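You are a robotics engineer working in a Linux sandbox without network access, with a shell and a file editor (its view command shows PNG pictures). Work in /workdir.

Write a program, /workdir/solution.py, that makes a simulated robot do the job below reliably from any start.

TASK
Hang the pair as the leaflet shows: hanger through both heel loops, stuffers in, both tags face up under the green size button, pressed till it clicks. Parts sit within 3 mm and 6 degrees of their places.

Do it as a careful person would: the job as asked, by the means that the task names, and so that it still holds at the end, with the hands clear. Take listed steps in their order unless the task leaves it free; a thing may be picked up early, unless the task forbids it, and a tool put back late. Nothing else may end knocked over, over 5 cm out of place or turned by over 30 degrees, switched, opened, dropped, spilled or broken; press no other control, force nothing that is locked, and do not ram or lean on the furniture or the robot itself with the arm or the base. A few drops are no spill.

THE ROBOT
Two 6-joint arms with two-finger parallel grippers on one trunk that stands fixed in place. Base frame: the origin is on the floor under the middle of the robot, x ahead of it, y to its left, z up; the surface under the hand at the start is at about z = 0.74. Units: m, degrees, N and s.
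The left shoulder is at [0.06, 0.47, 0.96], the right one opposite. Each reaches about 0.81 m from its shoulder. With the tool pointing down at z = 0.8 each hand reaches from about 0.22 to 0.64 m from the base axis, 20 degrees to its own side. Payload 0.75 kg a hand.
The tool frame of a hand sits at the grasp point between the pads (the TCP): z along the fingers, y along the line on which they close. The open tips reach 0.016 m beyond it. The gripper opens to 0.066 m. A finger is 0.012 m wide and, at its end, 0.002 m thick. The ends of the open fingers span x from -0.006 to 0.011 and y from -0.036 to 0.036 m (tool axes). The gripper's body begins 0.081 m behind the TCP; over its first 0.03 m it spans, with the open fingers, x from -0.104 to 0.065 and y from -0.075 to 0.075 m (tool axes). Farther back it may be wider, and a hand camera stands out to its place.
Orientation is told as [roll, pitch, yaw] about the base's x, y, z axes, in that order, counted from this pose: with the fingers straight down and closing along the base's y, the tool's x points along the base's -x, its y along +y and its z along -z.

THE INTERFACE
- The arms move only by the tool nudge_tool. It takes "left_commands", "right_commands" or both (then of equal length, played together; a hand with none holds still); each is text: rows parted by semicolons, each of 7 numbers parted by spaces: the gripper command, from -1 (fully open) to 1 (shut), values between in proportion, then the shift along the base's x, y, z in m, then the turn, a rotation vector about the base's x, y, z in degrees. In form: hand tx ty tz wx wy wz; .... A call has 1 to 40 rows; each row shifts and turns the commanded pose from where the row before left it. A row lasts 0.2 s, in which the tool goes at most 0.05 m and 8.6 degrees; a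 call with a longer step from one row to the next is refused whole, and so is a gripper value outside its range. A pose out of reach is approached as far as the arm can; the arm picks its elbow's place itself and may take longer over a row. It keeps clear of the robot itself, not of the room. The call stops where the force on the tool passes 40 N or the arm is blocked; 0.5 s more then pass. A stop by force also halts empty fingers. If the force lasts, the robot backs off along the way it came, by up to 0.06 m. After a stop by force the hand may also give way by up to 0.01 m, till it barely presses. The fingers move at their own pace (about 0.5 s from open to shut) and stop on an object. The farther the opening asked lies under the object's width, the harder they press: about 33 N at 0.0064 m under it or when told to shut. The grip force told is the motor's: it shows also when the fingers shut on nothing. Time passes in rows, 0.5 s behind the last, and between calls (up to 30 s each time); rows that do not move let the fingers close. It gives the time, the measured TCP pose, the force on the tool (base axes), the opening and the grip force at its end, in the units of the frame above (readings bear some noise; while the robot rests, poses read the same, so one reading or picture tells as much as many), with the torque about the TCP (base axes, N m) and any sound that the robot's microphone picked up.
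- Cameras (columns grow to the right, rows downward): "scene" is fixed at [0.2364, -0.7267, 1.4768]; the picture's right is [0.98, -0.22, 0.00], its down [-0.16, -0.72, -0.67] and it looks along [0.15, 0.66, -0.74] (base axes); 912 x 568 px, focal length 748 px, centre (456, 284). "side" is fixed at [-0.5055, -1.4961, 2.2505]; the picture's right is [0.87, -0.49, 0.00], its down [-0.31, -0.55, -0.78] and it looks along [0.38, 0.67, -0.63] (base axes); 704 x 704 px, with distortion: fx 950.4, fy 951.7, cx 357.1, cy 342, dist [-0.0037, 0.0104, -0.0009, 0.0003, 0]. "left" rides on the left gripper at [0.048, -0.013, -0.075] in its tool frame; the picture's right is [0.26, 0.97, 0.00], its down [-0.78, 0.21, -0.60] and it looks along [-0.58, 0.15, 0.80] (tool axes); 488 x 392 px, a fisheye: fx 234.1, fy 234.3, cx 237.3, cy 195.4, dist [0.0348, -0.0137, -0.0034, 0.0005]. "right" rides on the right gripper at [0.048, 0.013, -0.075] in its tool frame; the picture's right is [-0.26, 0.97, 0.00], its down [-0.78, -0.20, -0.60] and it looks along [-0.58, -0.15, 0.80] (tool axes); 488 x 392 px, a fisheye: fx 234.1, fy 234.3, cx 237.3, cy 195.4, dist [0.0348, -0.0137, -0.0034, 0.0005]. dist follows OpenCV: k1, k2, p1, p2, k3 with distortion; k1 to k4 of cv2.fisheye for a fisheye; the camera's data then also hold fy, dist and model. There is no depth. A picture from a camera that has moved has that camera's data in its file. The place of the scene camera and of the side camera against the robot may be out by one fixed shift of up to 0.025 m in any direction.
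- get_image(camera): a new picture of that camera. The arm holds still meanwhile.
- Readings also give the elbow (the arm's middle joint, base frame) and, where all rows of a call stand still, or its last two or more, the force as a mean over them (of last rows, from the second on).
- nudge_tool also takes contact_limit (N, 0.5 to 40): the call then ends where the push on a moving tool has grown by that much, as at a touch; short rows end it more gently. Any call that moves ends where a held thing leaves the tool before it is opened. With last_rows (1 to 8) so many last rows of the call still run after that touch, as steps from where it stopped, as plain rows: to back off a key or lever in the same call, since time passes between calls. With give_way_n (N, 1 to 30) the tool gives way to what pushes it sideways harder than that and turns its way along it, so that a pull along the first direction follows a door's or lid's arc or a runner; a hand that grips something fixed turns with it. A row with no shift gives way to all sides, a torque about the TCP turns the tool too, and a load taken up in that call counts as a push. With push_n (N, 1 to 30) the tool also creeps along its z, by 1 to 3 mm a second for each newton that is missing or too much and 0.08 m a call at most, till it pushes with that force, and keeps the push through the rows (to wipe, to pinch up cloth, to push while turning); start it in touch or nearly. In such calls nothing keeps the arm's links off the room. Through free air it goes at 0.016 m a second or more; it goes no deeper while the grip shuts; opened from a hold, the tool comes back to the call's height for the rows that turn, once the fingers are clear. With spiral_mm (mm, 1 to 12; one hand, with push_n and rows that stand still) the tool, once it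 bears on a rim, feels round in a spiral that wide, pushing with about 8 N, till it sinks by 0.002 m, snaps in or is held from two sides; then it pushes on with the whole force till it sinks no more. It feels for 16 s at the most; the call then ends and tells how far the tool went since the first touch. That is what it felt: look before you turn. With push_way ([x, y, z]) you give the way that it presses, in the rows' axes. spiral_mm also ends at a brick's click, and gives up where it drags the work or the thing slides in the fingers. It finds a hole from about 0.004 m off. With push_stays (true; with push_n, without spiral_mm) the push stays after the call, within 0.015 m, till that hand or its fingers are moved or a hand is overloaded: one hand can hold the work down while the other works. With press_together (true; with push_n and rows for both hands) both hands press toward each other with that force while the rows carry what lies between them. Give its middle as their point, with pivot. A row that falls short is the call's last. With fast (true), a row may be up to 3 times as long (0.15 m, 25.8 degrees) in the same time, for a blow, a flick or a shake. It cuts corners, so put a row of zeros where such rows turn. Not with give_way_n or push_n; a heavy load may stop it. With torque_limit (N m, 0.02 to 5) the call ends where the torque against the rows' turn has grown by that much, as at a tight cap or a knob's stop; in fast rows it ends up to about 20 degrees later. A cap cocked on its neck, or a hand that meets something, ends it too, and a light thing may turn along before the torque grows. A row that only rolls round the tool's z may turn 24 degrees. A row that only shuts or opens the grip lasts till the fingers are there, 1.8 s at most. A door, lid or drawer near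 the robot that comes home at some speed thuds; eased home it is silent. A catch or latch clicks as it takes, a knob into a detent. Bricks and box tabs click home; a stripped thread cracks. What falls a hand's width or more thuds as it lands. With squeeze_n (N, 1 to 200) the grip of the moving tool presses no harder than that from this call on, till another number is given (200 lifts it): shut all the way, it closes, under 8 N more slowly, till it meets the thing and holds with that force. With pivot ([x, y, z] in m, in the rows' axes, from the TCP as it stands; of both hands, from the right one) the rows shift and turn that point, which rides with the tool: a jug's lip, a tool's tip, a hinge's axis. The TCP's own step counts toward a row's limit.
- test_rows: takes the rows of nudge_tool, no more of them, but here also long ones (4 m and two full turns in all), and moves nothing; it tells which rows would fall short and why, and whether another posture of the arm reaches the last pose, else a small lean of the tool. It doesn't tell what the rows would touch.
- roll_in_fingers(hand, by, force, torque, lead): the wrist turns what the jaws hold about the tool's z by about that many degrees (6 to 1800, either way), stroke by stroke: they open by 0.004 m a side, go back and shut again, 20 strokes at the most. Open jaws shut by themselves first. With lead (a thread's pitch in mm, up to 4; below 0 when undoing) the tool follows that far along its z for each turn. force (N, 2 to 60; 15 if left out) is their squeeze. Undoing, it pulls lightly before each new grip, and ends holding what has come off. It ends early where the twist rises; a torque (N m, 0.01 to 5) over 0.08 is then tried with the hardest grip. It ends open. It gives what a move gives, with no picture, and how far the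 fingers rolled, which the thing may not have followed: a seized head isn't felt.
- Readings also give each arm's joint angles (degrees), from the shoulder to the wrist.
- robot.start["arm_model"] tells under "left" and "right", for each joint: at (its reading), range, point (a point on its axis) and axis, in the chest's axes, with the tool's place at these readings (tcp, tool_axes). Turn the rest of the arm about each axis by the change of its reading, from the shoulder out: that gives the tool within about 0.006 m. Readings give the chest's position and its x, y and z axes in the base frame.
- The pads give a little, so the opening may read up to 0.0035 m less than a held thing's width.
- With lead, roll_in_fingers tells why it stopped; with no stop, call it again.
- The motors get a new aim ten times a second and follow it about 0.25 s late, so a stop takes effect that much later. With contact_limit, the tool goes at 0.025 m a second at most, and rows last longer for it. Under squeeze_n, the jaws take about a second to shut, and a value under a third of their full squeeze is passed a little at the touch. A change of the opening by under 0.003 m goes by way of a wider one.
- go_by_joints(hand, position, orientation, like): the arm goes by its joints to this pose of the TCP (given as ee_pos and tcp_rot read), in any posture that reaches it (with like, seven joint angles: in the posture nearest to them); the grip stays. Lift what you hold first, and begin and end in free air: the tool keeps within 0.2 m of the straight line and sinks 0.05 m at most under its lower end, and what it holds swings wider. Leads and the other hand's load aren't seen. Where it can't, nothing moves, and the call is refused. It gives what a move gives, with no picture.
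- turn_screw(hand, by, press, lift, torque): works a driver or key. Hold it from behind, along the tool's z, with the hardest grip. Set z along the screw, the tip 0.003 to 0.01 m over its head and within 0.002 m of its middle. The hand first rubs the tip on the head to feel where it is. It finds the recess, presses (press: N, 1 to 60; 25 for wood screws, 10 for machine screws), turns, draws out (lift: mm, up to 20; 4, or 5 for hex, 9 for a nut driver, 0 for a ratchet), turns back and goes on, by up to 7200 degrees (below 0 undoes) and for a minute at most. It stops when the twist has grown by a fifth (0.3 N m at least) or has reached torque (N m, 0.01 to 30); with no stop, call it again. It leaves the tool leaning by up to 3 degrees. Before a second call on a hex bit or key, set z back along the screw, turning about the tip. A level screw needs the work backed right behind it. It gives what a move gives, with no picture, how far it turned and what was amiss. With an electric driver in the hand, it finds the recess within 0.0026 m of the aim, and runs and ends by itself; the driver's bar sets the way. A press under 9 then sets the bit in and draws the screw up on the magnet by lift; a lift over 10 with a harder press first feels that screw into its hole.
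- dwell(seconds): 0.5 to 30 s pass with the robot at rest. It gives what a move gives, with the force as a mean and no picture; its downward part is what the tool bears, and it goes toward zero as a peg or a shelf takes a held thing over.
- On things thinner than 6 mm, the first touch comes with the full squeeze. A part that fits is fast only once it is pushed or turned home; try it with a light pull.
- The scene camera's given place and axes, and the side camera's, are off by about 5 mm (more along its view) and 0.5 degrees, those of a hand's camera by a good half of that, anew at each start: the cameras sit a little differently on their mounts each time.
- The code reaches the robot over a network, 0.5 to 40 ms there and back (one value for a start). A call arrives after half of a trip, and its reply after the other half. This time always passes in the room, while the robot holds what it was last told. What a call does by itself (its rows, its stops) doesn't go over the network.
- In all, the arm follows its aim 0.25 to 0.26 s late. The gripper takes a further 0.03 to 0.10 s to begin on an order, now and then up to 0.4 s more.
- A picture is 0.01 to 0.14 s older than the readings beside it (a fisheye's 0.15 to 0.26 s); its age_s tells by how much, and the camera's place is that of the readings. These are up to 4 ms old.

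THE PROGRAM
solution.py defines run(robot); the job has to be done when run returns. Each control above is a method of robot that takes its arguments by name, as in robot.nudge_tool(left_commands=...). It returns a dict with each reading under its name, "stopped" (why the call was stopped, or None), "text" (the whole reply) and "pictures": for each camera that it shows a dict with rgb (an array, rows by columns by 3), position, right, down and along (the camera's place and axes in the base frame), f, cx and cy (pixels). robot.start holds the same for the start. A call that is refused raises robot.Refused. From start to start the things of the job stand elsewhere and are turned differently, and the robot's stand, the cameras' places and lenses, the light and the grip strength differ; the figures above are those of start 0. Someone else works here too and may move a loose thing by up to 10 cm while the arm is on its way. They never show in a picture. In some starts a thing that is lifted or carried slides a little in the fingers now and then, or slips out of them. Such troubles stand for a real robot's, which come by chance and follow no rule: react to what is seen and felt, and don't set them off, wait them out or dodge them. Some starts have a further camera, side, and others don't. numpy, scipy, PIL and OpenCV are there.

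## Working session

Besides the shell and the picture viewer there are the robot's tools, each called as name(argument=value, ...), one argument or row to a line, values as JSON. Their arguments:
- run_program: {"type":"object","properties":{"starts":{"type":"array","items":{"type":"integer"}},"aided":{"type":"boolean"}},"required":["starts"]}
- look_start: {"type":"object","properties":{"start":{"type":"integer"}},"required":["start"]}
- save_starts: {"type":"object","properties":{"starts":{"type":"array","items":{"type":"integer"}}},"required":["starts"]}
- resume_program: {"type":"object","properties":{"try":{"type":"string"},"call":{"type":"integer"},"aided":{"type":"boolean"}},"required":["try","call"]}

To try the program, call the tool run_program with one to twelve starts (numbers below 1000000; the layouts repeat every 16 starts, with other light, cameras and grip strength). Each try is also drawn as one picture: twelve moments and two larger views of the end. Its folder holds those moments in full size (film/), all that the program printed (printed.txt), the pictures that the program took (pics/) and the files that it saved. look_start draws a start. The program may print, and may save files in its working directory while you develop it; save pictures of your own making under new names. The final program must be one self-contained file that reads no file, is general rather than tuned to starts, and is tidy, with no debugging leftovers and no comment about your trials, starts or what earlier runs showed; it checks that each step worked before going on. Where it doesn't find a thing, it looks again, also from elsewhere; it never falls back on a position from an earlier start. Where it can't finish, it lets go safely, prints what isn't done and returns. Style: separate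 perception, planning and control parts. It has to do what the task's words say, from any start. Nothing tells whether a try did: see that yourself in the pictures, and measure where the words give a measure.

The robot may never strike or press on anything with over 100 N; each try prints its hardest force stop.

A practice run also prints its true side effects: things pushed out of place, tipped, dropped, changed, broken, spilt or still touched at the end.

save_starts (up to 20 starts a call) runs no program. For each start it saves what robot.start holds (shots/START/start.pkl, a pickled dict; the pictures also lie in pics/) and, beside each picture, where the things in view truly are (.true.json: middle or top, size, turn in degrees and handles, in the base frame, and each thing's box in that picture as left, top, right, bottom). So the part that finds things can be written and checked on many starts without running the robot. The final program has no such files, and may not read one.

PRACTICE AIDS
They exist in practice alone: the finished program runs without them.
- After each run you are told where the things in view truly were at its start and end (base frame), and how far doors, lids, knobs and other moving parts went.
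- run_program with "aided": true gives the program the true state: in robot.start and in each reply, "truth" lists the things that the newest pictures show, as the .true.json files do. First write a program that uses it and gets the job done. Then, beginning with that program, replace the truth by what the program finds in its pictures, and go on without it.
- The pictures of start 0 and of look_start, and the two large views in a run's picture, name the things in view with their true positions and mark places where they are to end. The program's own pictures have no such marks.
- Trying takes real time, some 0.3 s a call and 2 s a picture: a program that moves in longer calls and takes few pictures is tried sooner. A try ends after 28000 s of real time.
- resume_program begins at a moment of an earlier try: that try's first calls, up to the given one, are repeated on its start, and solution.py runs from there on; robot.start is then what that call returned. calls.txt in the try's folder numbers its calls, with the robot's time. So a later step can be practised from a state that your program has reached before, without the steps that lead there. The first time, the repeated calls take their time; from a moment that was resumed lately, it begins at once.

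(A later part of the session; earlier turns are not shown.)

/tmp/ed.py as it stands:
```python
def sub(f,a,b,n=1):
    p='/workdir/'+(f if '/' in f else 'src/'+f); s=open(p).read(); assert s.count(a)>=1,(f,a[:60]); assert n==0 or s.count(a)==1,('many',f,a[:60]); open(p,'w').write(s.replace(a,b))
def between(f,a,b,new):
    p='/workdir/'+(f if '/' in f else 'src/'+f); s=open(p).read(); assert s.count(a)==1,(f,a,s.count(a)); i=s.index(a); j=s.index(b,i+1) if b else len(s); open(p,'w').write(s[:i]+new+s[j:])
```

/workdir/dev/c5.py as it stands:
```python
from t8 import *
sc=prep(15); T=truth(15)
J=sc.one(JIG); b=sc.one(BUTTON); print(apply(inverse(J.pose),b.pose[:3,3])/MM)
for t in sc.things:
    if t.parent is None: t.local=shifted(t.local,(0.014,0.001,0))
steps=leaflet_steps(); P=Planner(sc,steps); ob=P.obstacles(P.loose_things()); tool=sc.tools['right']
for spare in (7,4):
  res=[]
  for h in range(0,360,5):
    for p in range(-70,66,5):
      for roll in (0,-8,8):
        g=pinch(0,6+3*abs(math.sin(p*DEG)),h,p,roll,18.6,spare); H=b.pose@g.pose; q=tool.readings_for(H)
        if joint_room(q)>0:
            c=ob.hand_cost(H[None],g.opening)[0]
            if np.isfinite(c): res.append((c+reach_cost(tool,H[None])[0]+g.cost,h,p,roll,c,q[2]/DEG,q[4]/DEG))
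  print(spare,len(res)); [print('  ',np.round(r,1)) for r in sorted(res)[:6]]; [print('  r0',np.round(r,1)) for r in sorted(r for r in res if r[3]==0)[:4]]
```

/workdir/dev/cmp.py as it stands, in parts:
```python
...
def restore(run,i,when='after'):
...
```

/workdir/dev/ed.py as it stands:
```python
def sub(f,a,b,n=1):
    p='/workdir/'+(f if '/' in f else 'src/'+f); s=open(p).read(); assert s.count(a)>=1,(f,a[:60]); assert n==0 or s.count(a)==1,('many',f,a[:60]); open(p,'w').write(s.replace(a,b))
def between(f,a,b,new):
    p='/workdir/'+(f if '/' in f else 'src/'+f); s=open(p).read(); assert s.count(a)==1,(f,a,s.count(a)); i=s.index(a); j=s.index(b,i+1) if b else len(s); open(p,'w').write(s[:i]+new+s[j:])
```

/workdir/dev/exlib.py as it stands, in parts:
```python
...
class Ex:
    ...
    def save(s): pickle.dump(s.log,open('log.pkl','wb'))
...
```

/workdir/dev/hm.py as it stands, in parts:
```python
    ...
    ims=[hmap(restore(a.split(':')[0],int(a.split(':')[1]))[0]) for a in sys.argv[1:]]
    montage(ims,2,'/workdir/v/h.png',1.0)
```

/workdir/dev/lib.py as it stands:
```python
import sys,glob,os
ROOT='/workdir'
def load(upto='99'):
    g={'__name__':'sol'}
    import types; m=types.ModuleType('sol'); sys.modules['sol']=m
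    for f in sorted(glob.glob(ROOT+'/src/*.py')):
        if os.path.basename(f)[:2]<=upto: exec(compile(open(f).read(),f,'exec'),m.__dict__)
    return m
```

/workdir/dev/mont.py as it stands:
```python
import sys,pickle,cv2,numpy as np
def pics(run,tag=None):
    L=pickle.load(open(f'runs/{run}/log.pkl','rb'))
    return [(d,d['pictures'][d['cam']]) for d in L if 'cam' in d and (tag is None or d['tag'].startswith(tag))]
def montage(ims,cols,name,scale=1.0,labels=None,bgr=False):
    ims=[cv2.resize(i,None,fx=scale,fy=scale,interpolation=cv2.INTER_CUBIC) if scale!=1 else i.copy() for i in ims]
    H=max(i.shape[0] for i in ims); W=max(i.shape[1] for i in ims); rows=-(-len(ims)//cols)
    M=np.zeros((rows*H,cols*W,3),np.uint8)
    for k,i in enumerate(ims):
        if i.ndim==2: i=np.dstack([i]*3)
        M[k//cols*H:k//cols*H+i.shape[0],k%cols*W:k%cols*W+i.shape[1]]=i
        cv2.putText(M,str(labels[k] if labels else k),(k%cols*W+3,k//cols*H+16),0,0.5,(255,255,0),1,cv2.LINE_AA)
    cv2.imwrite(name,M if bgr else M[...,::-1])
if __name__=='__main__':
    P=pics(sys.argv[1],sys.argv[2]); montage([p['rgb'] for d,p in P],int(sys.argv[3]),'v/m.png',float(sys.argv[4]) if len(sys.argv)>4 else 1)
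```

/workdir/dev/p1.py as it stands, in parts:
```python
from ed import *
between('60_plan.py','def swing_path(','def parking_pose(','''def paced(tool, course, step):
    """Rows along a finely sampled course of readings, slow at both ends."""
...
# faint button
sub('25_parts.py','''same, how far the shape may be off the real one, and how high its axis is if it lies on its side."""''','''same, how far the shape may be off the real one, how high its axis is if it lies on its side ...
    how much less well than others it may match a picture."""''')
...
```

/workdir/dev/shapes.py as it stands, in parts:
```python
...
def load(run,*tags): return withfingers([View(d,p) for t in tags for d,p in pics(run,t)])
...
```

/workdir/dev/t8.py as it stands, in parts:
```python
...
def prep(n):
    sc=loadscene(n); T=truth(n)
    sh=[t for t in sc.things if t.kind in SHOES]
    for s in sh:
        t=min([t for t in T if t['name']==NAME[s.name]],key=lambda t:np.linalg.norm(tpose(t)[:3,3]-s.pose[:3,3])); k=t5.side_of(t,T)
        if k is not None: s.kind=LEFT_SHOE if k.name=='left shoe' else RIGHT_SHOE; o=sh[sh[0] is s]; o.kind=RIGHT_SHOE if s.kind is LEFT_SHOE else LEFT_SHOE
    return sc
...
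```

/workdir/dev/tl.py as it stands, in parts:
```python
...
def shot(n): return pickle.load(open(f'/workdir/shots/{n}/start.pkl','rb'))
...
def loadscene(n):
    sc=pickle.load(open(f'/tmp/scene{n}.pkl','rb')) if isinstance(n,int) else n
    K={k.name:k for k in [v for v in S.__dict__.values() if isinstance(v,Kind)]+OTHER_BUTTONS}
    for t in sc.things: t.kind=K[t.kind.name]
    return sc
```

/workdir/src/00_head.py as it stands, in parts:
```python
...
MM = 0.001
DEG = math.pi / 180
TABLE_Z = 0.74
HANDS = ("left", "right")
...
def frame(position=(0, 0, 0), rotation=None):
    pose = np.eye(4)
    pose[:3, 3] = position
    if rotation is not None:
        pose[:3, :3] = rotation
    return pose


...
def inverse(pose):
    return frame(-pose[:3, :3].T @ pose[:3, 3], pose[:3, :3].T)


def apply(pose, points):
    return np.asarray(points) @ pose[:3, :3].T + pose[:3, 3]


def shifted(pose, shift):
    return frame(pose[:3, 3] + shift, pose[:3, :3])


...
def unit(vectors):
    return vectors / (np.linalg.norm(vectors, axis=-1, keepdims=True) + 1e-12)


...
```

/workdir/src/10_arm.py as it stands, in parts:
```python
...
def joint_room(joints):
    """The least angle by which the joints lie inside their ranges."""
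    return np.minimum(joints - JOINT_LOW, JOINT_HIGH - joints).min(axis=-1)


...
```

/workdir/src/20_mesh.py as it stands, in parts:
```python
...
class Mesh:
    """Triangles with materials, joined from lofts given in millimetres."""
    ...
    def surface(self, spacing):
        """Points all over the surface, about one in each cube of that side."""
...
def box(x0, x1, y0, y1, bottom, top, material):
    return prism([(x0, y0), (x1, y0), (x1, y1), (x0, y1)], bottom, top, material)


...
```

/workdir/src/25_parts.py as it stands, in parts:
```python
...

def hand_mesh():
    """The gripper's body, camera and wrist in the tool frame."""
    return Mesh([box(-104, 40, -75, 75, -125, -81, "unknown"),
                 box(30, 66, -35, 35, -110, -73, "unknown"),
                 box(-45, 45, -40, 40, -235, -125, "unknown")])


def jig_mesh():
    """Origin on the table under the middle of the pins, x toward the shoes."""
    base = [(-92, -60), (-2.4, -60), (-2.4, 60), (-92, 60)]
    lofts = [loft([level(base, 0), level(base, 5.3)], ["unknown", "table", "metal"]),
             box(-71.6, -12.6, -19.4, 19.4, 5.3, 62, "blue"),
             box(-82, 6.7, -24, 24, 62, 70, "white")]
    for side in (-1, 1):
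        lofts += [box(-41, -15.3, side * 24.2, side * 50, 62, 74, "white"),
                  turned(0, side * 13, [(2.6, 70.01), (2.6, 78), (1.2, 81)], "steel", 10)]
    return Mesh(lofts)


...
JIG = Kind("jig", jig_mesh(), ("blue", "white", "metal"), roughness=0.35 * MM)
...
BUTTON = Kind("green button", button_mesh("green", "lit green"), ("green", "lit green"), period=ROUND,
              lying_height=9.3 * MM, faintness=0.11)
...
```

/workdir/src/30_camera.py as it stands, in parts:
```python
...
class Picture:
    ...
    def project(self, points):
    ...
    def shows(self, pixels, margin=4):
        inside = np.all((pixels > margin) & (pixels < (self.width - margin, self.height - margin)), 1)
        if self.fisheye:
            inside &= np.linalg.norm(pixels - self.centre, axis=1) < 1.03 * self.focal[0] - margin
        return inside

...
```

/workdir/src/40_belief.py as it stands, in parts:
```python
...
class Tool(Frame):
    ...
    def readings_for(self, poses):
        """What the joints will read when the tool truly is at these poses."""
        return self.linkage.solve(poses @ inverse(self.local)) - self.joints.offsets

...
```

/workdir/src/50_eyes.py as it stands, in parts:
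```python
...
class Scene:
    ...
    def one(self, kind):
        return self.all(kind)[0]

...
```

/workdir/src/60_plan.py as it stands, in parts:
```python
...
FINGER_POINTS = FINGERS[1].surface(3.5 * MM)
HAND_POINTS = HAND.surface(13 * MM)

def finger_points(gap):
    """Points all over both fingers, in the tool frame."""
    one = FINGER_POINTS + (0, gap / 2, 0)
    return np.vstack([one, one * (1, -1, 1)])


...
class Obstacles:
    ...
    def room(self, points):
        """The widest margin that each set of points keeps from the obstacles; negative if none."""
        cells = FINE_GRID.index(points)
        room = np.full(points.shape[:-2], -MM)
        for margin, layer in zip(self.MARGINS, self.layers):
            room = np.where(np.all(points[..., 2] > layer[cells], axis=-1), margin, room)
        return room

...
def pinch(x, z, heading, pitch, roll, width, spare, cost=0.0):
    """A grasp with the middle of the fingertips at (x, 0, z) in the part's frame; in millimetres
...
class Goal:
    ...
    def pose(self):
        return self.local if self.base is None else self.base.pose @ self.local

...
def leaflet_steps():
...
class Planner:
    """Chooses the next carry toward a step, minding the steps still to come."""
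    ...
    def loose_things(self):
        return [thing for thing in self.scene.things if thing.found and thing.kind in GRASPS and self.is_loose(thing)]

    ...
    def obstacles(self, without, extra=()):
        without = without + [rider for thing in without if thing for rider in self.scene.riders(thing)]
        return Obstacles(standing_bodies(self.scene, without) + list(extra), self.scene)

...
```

```bash
cd /workdir/dev; cat > c6.py <<'E'
from t8 import *
ims=[]
for n in range(16):
    sc=loadscene(n)
    for cam in sc.pictures:
        pic=sc.pictures[cam]; into=inverse(sc.cameras[cam].pose)
        for h,tool in sc.tools.items():
            if cam==h: continue
            P=into@tool.pose; c=apply(P,np.array([[-.02,0,-.08]])); px=pic.project(c)
            if c[0,2]>0.05 and pic.shows(px,50)[0]:
                e=inverse(P)[:3,3]-(0,0,-.08); print(n,cam,h,'size %.0f px/10cm'%(0.1/np.linalg.norm(c)*pic.focal[0]),'dir',np.round(unit(e),2),np.round(px[0]))
E
python c6.py | awk '$5+0>=60 || $2=="left" || $2=="right"' | head -40; ls ../runs | head -30
```

```text
1 scene left size 62 px/10cm dir [-0.53 -0.64 -0.55] [560.  71.]
1 scene right size 79 px/10cm dir [-0.59 -0.38 -0.71] [375. 202.]
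1 side left size 65 px/10cm dir [ 0.57  0.27 -0.77] [248. 328.]
2 scene left size 70 px/10cm dir [ 0.17 -0.93 -0.33] [277.  60.]
2 scene right size 94 px/10cm dir [ 0.06 -0.92 -0.39] [287. 154.]
2 side right size 62 px/10cm dir [ 0.14 -0.89 -0.44] [256. 246.]
3 scene left size 71 px/10cm dir [ 0.14 -0.83 -0.54] [407.  71.]
3 scene right size 105 px/10cm dir [ 0.25 -0.79 -0.55] [484. 118.]
3 side left size 99 px/10cm dir [-0.59  0.47 -0.66] [483. 281.]
4 scene right size 71 px/10cm dir [ 0.13 -0.94 -0.32] [399.  58.]
5 scene right size 122 px/10cm dir [-0.01 -0.83 -0.56] [310. 130.]
5 side right size 73 px/10cm dir [ 0.42 -0.62 -0.66] [361. 284.]
6 side left size 96 px/10cm dir [-0.34  0.74 -0.58] [348. 206.]
6 side right size 82 px/10cm dir [-0.21  0.81 -0.55] [229. 121.]
7 scene left size 105 px/10cm dir [-0.61  0.57 -0.55] [536. 231.]
7 scene right size 71 px/10cm dir [-0.46  0.74 -0.49] [377. 126.]
7 side right size 63 px/10cm dir [ 0.44 -0.63 -0.64] [391. 279.]
8 scene left size 75 px/10cm dir [ 0.51 -0.79 -0.34] [349. 120.]
8 scene right size 98 px/10cm dir [ 0.6  -0.73 -0.33] [465. 118.]
9 scene right size 67 px/10cm dir [-0.64 -0.41 -0.65] [464. 114.]
9 side left size 69 px/10cm dir [ 0.16 -0.86 -0.49] [225. 112.]
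9 side right size 91 px/10cm dir [ 0.17 -0.81 -0.56] [240. 167.]
10 scene left size 97 px/10cm dir [-0.73  0.37 -0.57] [594. 144.]
10 side left size 95 px/10cm dir [ 0.34  0.69 -0.64] [309. 220.]
10 side right size 77 px/10cm dir [ 0.26  0.83 -0.5 ] [426.  65.]
11 side left size 73 px/10cm dir [ 0.28 -0.9  -0.33] [224. 111.]
11 side right size 83 px/10cm dir [ 0.43 -0.82 -0.38] [344. 190.]
12 side left size 91 px/10cm dir [ 0.35  0.37 -0.86] [240. 353.]
12 side right size 88 px/10cm dir [ 0.4   0.6  -0.69] [391. 145.]
13 scene left size 65 px/10cm dir [ 0.4  -0.61 -0.68] [408. 124.]
13 scene right size 79 px/10cm dir [ 0.55 -0.39 -0.74] [592. 246.]
13 side left size 86 px/10cm dir [-0.59  0.58 -0.56] [380. 222.]
13 side right size 65 px/10cm dir [-0.45  0.79 -0.42] [184.  77.]
14 scene right size 106 px/10cm dir [ 0.44 -0.81 -0.39] [311.  59.]
14 side right size 90 px/10cm dir [-0.25 -0.72 -0.65] [309. 137.]
15 scene right size 82 px/10cm dir [ 0.09 -0.95 -0.29] [305.  52.]
15 side right size 64 px/10cm dir [ 0.52 -0.76 -0.39] [278. 210.]
002_start5
003_start0
004_start0
005_start0
006_start1
006_start4
006_start6
007_start0
008_start1
008_start8
009_start1
010_start1
010_start8
011_start1
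011_start8
012_start1
013_start1
014_start1
014_start8
015_start1
015_start8
016_start0
016_start1
016_start8
017_start1
017_start3
017_start7
018_start0
018_start14
018_start7
```

```bash
cd /workdir/dev; cat > c7.py <<'E'
from cmp import *
import os
xs=np.arange(-120,90,2.5); ys=np.arange(-95,96,2.5); zs=np.arange(-200,20,2.5)
V=np.stack(np.meshgrid(xs,ys,zs,indexing='ij'),-1).reshape(-1,3)*MM
seen=np.zeros(len(V)); free=np.zeros(len(V)); dirs=[]; crops=[]
for run in sorted(os.listdir('/workdir/runs')):
    if int(run[:3])<14: continue
    for f in sorted(glob.glob(f'/workdir/runs/{run}/st/*.pkl')):
        d=pickle.load(open(f,'rb'))
        if d['camera'] in HANDS: continue
        sc,d,pic=restore(run,int(f[-7:-4])); into=inverse(sc.cameras[d['camera']].pose)
        for h,tool in sc.tools.items():
            if tool.pose[0,3]<.25: continue
            P=into@tool.pose; c=apply(P,np.array([[-.02,0,-.08]])); px=pic.project(c)
            if not pic.shows(px,30)[0] or 0.1/np.linalg.norm(c)*pic.focal[0]<65: continue
            r=pic.smooth; dark=(r.max(2)<75)&(r.max(2)-r.min(2)<16)|((r.max(2)<110)&(r.max(2)-r.min(2)<10))
            p=pic.project(apply(P,V)); ok=pic.shows(p,1); ij=np.int32(p[ok]+.5)
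            seen[ok]+=1; free[ok]+=~dark[ij[:,1],ij[:,0]]; dirs.append(unit(inverse(P)[:3,3]))
print(len(dirs))
occ=(free/np.maximum(seen,1)).reshape(len(xs),len(ys),len(zs)); np.save('/tmp/occ.npy',occ)
E
python c7.py; cat > c8.py <<'E'
from tl import *
xs=np.arange(-120,90,2.5); ys=np.arange(-95,96,2.5); zs=np.arange(-200,20,2.5); occ=np.load('/tmp/occ.npy'); ims=[]
for z in (-55,-65,-75,-82.5,-90,-97.5,-105,-115,-125,-140,-160,-180):
    k=np.argmin(abs(zs-z)); a=cv2.resize(np.uint8(255*np.clip(occ[:,:,k]*2.5,0,1)),None,fx=5,fy=5,interpolation=cv2.INTER_LINEAR); a=cv2.cvtColor(a,cv2.COLOR_GRAY2BGR)
    for v in range(-100,100,20):
        cv2.line(a,(0,int((v+120)*2+2)),(400,int((v+120)*2+2)),(0,0,255) if v==0 else (200,150,0),1); cv2.line(a,(int((v+95)*2+2),0),(int((v+95)*2+2),500),(0,0,255) if v==0 else (200,150,0),1)
    cv2.putText(a,'z%d'%z,(5,20),0,.7,(0,0,255),2); ims.append(a)
cv2.imwrite('/workdir/v/h.png',np.vstack([np.hstack(ims[i:i+4]) for i in (0,4,8)]))
E
python c8.py
```

```text
112
```

View /workdir/v/h.png

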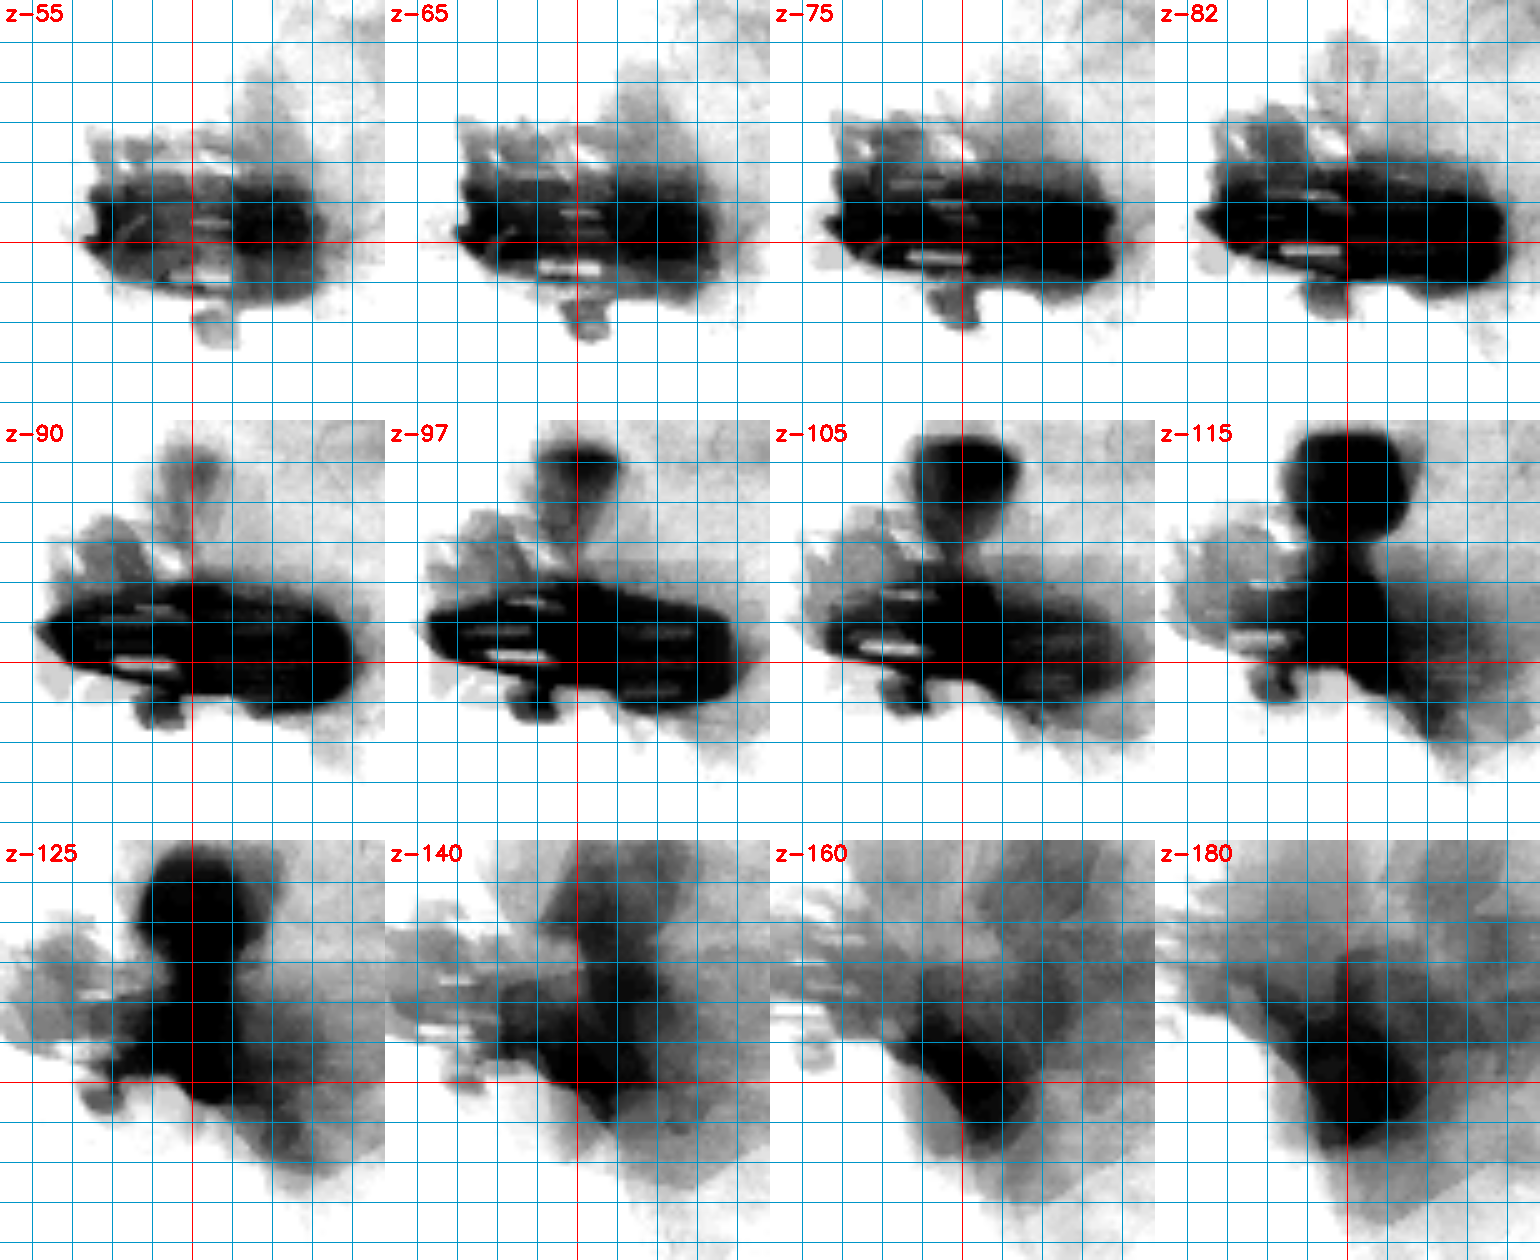

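```bash
cd /workdir/dev; cat > c9.py <<'E'
from cmp import *
import os
def model(side):
    return [(-36,26,-76,76,-108,-81),(-120,-56,-31,31,-142,-88),(-58,30,-33,33,-235,-104),(26,66,-13*side-14,-13*side+14,-104,-70),(-24,26,-59,59,-90,-53)]
c=[]
for run in sorted(os.listdir('/workdir/runs')):
    if int(run[:3])<14: continue
    for f in sorted(glob.glob(f'/workdir/runs/{run}/st/*.pkl')):
        d=pickle.load(open(f,'rb'))
        sc=None
        if d['camera'] in HANDS: continue
        sc,d,pic=restore(run,int(f[-7:-4])); into=inverse(sc.cameras[d['camera']].pose)
        for h,tool in sc.tools.items():
            if tool.pose[0,3]<.25: continue
            P=into@tool.pose; m=apply(P,np.array([[-.02,0,-.09]])); px=pic.project(m); s=0.1/np.linalg.norm(m)*pic.focal[0]
            if pic.shows(px,70)[0] and s>65: c.append((unit(inverse(P)[:3,3]-(0,0,-.09)),s,P,pic,px[0],h))
ims=[]
for want in [(0,1,0),(0,-1,0),(1,0,0),(-1,0,0),(.7,.7,0),(.7,-.7,0),(-.7,.7,0),(0,-.7,-.7)]:
    e,s,P,pic,px,h=max(c,key=lambda x:x[0]@want+x[1]/600); k=480/(2.8*s)
    M=np.array([[k,0,240-k*px[0]],[0,k,240-k*px[1]]]); im=cv2.warpAffine(np.uint8(255*(pic.rgb/255)**.6),M,(480,480),flags=cv2.INTER_CUBIC)
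    for b in model(1 if h=='left' else -1)[:4]:
        V=np.array([[x,y,z] for x in b[:2] for y in b[2:4] for z in b[4:]])*MM; p=pic.project(apply(P,V))@M[:,:2].T+M[:,2]
        cv2.polylines(im,[cv2.convexHull(np.int32(p))],True,(255,255,0),1,cv2.LINE_AA)
    cv2.putText(im,h[0]+str(np.round(e,1)),(5,20),0,.6,(255,0,0),2); ims.append(im)
cv2.imwrite('/workdir/v/h.png',np.vstack([np.hstack(ims[:4]),np.hstack(ims[4:])])[...,::-1])
E
python c9.py
```

```text
(no output)
```

View /workdir/v/h.png

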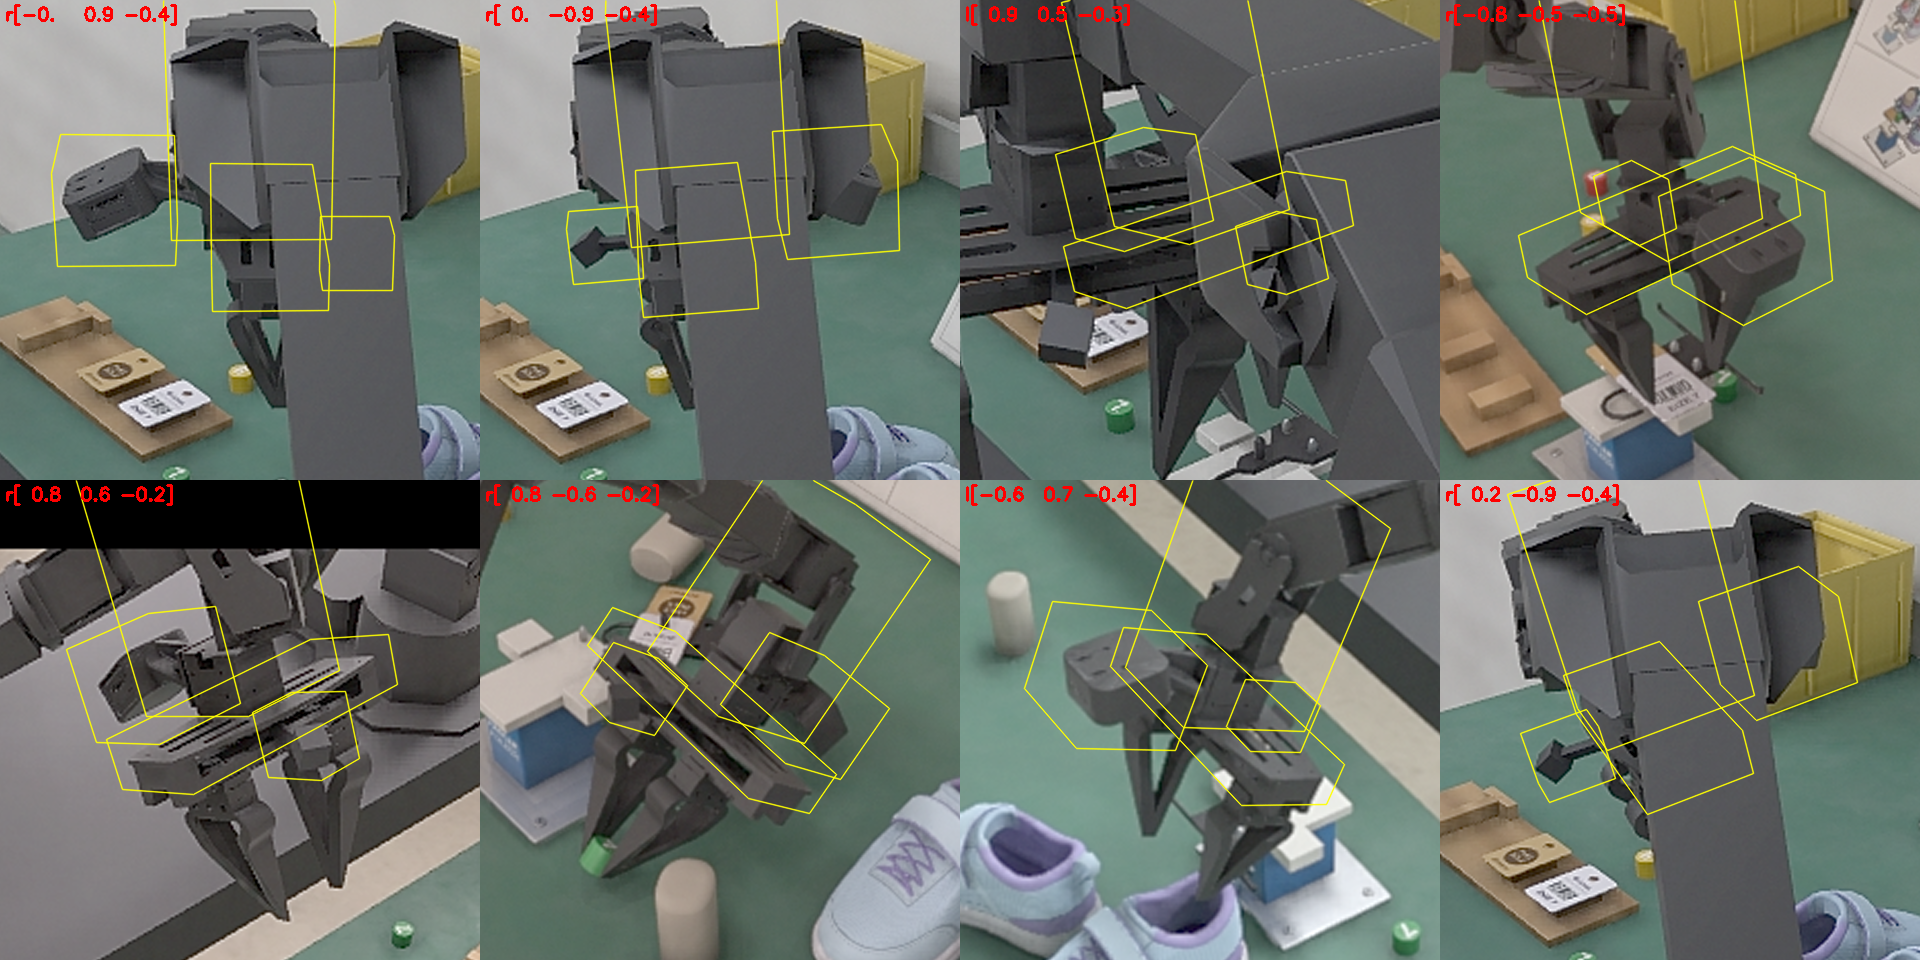

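```bash
cd /workdir/dev; python - <<'E'
from ed import *
between('25_parts.py','def hand_mesh():','def jig_mesh','''def hand_mesh():
    """The gripper's rail, its rear housing, the camera and the wrist, in the tool frame."""
    return Mesh([box(-36, 26, -76, 76, -108, -81, "unknown"), box(-116, -36, -28, 28, -140, -90, "unknown"),
                 box(26, 66, -25, 25, -102, -72, "unknown"), box(-45, 38, -38, 38, -235, -104, "unknown")])


''')
sub('60_plan.py','HAND.surface(13 * MM)','HAND.surface(10 * MM)')
E
python c5.py
```

```text
[36.62 12.26  0.02]
7 0
4 0
```

```bash
cd /workdir/dev; cat > c5b.py <<'E'
from t8 import *
sc=prep(15)
J=sc.one(JIG); b=sc.one(BUTTON)
for t in sc.things:
    if t.parent is None: t.local=shifted(t.local,(0.014,0.001,0))
steps=leaflet_steps(); P=Planner(sc,steps); ob=P.obstacles(P.loose_things()); tool=sc.tools['right']
# true 3D distance to the jig
from scipy.spatial import cKDTree
tree=cKDTree(apply(J.pose,JIG.skin)); res=[]
print(len(HAND_POINTS),len(FINGER_POINTS))
for spare in (7,4):
  res=[]
  for h in range(0,360,10):
    for p in range(-70,66,5):
      for roll in (0,-10,10):
        g=pinch(0,6+3*abs(math.sin(p*DEG)),h,p,roll,18.6,spare); H=b.pose@g.pose; q=tool.readings_for(H)
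        if joint_room(q)>0:
            f=apply(H,finger_points(g.opening)); B=apply(H,HAND_POINTS)
            res.append((min(tree.query(f)[0].min(),tree.query(B)[0].min(),B[:,2].min()-TABLE_Z)/MM,h,p,roll,q[2]/DEG,q[4]/DEG,ob.room(f)/MM,ob.room(B)/MM,(f[:,2].min()-TABLE_Z)/MM))
  print(spare,len(res)); [print('  ',np.round(r,1)) for r in sorted(res)[::-1][:6]]; [print('  r0',np.round(r,1)) for r in sorted(r for r in res if r[3]==0)[::-1][:6]]
E
python c5b.py
```

```text
994 1236
7 608
   [  2.9 100.  -55.  -10.   64.   49.4  -1.    4.    1.5]
   [  0.8 110.  -45.  -10.   53.   55.2  -1.    8.    1.7]
   [  0.8 290.   40.   10.   52.6  53.7  -1.    8.    1.9]
   [  0.7  90.  -55.   10.   58.7  53.8  -1.    8.    1.5]
   [  0.6   0.  -15.   10.   50.7  49.3  -1.   -1.    2.7]
   [  0.6 110.  -35.  -10.   53.   51.9  -1.    4.    2. ]
  r0 [  0.5 100.  -50.    0.   53.9  55.7  -1.    8.    4.4]
  r0 [  0.5 100.  -40.    0.   50.3  55.5  -1.    8.    4.7]
  r0 [  0.4  80.  -45.    0.   71.5  33.4  -1.   -1.    4.5]
  r0 [  0.4 100.  -45.    0.   52.4  55.2  -1.    8.    4.5]
  r0 [  0.4 270.   20.    0.   42.8  59.3  -1.    8.    5.3]
  r0 [  0.4  90.  -25.    0.   47.6  54.3  -1.    8.    5.1]
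4 608
   [  2.9 100.  -55.  -10.   64.   49.4  -1.    4.    2. ]
   [  0.9 100.  -50.  -10.   64.3  46.4  -1.    4.    2.1]
   [  0.7  90.  -55.   10.   58.7  53.8  -1.    8.    2. ]
   [  0.7 110.  -45.  -10.   53.   55.2  -1.    8.    2.3]
   [  0.6 110.  -40.  -10.   53.3  53.2  -1.    4.    2.4]
   [  0.6  80.  -50.   10.   67.1  42.8  -1.    2.    2.1]
  r0 [  0.5  90.  -50.    0.   65.5  44.4  -1.    4.    4.4]
  r0 [  0.5  90.  -40.    0.   60.6  44.6  -1.    2.    4.7]
  r0 [  0.5  80.  -40.    0.   68.3  34.5  -1.   -1.    4.7]
  r0 [  0.5 180.   20.    0.   45.9  56.4  -1.    4.    5.3]
  r0 [  0.4 100.  -40.    0.   50.3  55.5  -1.    8.    4.7]
  r0 [  0.4 280.   40.    0.   50.5  55.6  -1.    8.    4.7]
```

```bash
cd /workdir/dev; cat >> c5b.py <<'E'
print(shot(15)['arm_model']['right'])
for h in (90,100,110,120,130):
  for p in (-30,-40,-50,-55,-60):
    g=pinch(0,6+3*abs(math.sin(p*DEG)),h,p,0,18.6,4); H=b.pose@g.pose; q=tool.readings_for(H)
    F=finger_points(g.opening); f=apply(H,F); B=apply(H,HAND_POINTS); d=tree.query(f)[0]; i=np.argmin(d)
    print(h,p,np.round(q/DEG),'f %.1f'%(d[i]/MM),np.round(F[i]/MM),np.round(apply(inverse(J.pose),f[i])/MM),'B %.1f z %.0f'%(tree.query(B)[0].min()/MM,(B[:,2].min()-TABLE_Z)/MM))
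E
sed -i 's/^for spare in (7,4):/for spare in ():/' c5b.py; python c5b.py | cut -c1-900
```

```text
994 1236
{'at': [60.51, 16.6, 0.0, 66.85, -0.07, 97.15, 60.54], 'range': [[-175.0, 175.0], [-104.0, 70.0], [0.0, 0.0], [2.0, 178.0], [-175.0, 175.0], [-105.0, 126.0], [-175.0, 175.0]], 'point': [[0.06, -0.47, -0.048], [0.06, -0.47, 0.0], [0.06, -0.47, 0.0], [0.1303, -0.3457, 0.2705], [0.2281, -0.1728, 0.2933], [0.277, -0.0863, 0.3047], [0.2766, -0.0873, 0.2]], 'axis': [[0.0, 0.0, 1.0], [-0.8705, 0.4922, 0.0], [0.0, 0.0, 0.0], [-0.8705, 0.4922, 0.0], [0.489, 0.8648, 0.1141], [-0.8704, 0.4924, -0.0012], [-0.0042, -0.0097, -0.9999]], 'slides': [False, False, False, False, False, False, False], 'tcp': [0.2762, -0.0882, 0.105], 'tool_axes': [[-1.0, 0.0014, 0.0033], [0.0013, 1.0, -0.0097], [-0.0034, -0.0097, -0.9999]]}
90 -30 [ 35.  61.  53.  31.  50. -70.] f 0.3 [  7.  38. -53.] [ -1. -24.  65.] B 7.2 z 52
90 -40 [ 33.  59.  61.  47.  45. -86.] f 0.5 [-22.  30. -42.] [ 7. -5. 68.] B 5.2 z 34
90 -50 [  30.   60.   65.   65.   44. -103.] f 0.5 [-22.  30. -42.] [  7. -15.  64.] B 7.1 z 16
90 -55 [  29.   60.   67.   73.   46. -111.] f 0.3 [-22.  37. -42.] [ -0. -19.  62.] B 7.3 z 7
90 -60 [  28.   62.   68.   81.   48. -118.] f 2.4 [-23.  33. -45.] [  4. -26.  62.] B 9.2 z -2
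100 -30 [ 34.  65.  44.  31.  59. -77.] f 0.2 [-19.  36. -34.] [ 2.  1. 62.] B 12.4 z 52
100 -40 [ 32.  64.  50.  45.  55. -89.] f 0.4 [-13.  40. -52.] [  3. -24.  70.] B 12.2 z 34
100 -50 [  29.   65.   54.   58.   56. -102.] f 0.3 [-21.  39. -45.] [  3. -24.  66.] B 13.8 z 16
100 -55 [  28.   66.   55.   65.   57. -107.] f 1.5 [-22.  37. -42.] [  6. -25.  62.] B 15.7 z 7
100 -60 [  27.   68.   55.   71.   59. -112.] f 6.7 [-22.  37. -42.] [  7. -30.  59.] B 18.1 z -2
110 -30 [ 34.  72.  29.  30.  71. -83.] f 0.1 [-21.  34. -38.] [ 7. -4. 66.] B 18.8 z 52
110 -40 [ 31.  71.  35.  42.  68. -91.] f 0.5 [-17.  39. -41.] [  7. -19.  64.] B 20.3 z 34
110 -50 [ 28.  73.  37.  53.  69. -99.] f 2.8 [-21.  38. -39.] [  9. -25.  62.] B 23.1 z 16
110 -55 [  27.   75.   36.   58.   70. -103.] f 7.1 [-21.  38. -38.] [ 11. -29.  59.] B 25.9 z 7
110 -60 [  26.   77.   35.   63.   72. -106.] f 12.0 [-21.  38. -38.] [ 12. -33.  56.] B 28.0 z -2
120 -30 [ 33.  78.  18.  30.  81. -89.] f 0.3 [-21.  37. -38.] [  7. -11.  66.] B 24.5 z 52
120 -40 [ 31.  79.  18.  40.  81. -93.] f 4.6 [-21.  38. -38.] [ 11. -20.  64.] B 27.6 z 34
120 -50 [ 28.  82.  18.  50.  82. -98.] f 10.5 [-21.  38. -38.] [ 16. -29.  61.] B 32.9 z 16
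120 -55 [  27.   83.   18.   55.   83. -100.] f 14.8 [-21.  38. -38.] [ 18. -32.  59.] B 35.3 z 7
120 -60 [  26.   85.   18.   60.   84. -102.] f 19.0 [-19.  36. -34.] [ 21. -33.  53.] B 38.9 z -2
130 -30 [ 34.  77.  18.  29.  86. -97.] f 4.1 [-22.  39. -42.] [ 11. -17.  70.] B 31.7 z 52
130 -40 [  31.   79.   18.   39.   87. -101.] f 10.6 [-21.  38. -38.] [ 17. -24.  64.] B 36.7 z 34
130 -50 [  28.   82.   18.   48.   90. -104.] f 18.1 [-19.  36. -34.] [ 23. -29.  58.] B 42.8 z 16
130 -55 [  27.   83.   18.   53.   91. -105.] f 22.1 [-19.  36. -34.] [ 26. -32.  56.] B 46.9 z 7
130 -60 [  26.   84.   18.   57.   93. -106.] f 26.2 [-18.  35. -31.] [ 28. -32.  50.] B 51.7 z -2
```

```bash
cd /workdir/dev; cat > c5c.py <<'E'
from t8 import *
sc=prep(15)
J=sc.one(JIG); b=sc.one(BUTTON)
for t in sc.things:
    if t.parent is None: t.local=shifted(t.local,(0.014,0.001,0))
from scipy.spatial import cKDTree
steps=leaflet_steps(); P=Planner(sc,steps); ob=P.obstacles(P.loose_things())
tree=cKDTree(apply(J.pose,JIG.skin))
for hand,tool in sc.tools.items():
 for back,z in ((0,9),(4,11)):
  res=[]
  for h in range(0,360,5):
    for p in range(-65,66,5):
      for roll in (0,-5,5):
        g=pinch(0,z,h,p,roll,18.6,4); g.pose=shifted(g.pose,-back*MM*unit(g.pose[:3,2]*(1,1,0))); H=b.pose@g.pose; q=tool.readings_for(H)
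        if joint_room(q)>-3*DEG and q[2]>35*DEG:
            f=apply(H,finger_points(g.opening)[::2]); B=apply(H,HAND_POINTS)
            res.append((min(tree.query(f,distance_upper_bound=.02)[0].min(),tree.query(B,distance_upper_bound=.02)[0].min(),B[:,2].min()-TABLE_Z)/MM,h,p,roll,q[1]/DEG,q[2]/DEG,ob.room(f)/MM,ob.room(B)/MM))
  print(hand,back,z,len(res)); [print('  ',np.round(r,1)) for r in sorted(res)[::-1][:4]]; [print('  sh<66',np.round(r,1)) for r in sorted(r for r in res if r[4]<66)[::-1][:3]]
E
python c5c.py
```

```text
left 0 9 553
   [ 12.1 270.  -50.    0.   69.   46.5   2.   14. ]
   [  9.1 275.  -50.    0.   66.1  52.5  -1.   14. ]
   [  8.4 275.  -50.   -5.   68.5  47.5   0.   14. ]
   [  7.8 275.  -55.    0.   66.3  55.4   0.   14. ]
  sh<66 [  5.9 280.  -50.   -5.   65.8  53.3  -1.   14. ]
  sh<66 [  5.6 285.  -55.   -5.   63.5  61.6  -1.    8. ]
  sh<66 [  5.6 280.  -55.   -5.   65.6  56.9   0.   14. ]
left 4 11 607
   [ 12.4 270.  -50.    0.   68.   48.    4.   22. ]
   [ 11.2 275.  -50.   -5.   67.6  49.1   4.   22. ]
   [ 10.2 270.  -45.    0.   68.5  44.2   2.   14. ]
   [ 10.1 265.  -50.    5.   68.5  47.2   4.   22. ]
  sh<66 [  9.  275.  -55.    0.   65.4  56.8   2.   14. ]
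  sh<66 [  9.  275.  -50.    0.   65.2  54.    2.   14. ]
  sh<66 [  8.3 280.  -50.   -5.   64.9  54.8   0.   14. ]
right 0 9 1304
   [  5.5 105.  -55.   -5.   66.9  52.7  -1.    8. ]
   [  3.6 100.  -55.   -5.   63.7  59.6  -1.    8. ]
   [  3.4 110.  -50.   -5.   69.   45.3  -1.   14. ]
   [  2.  100.  -55.    5.   68.6  49.2   0.   14. ]
  sh<66 [  3.6 100.  -55.   -5.   63.7  59.6  -1.    8. ]
  sh<66 [  1.8 100.  -55.    0.   65.9  54.8  -1.    8. ]
  sh<66 [  1.6 105.  -50.   -5.   65.3  53.   -1.    8. ]
right 4 11 1364
   [  7.5 105.  -55.   -5.   66.4  53.5   0.   14. ]
   [  5.8 110.  -50.   -5.   68.4  46.    0.   14. ]
   [  5.  100.  -55.   -5.   63.2  60.4  -1.    8. ]
   [  3.8 100.  -55.    5.   68.   49.9   2.   14. ]
  sh<66 [  5.  100.  -55.   -5.   63.2  60.4  -1.    8. ]
  sh<66 [  3.5 100.  -55.    0.   65.4  55.5  -1.   14. ]
  sh<66 [  3.2  95.  -55.   -5.   60.5  66.4  -1.    8. ]
```

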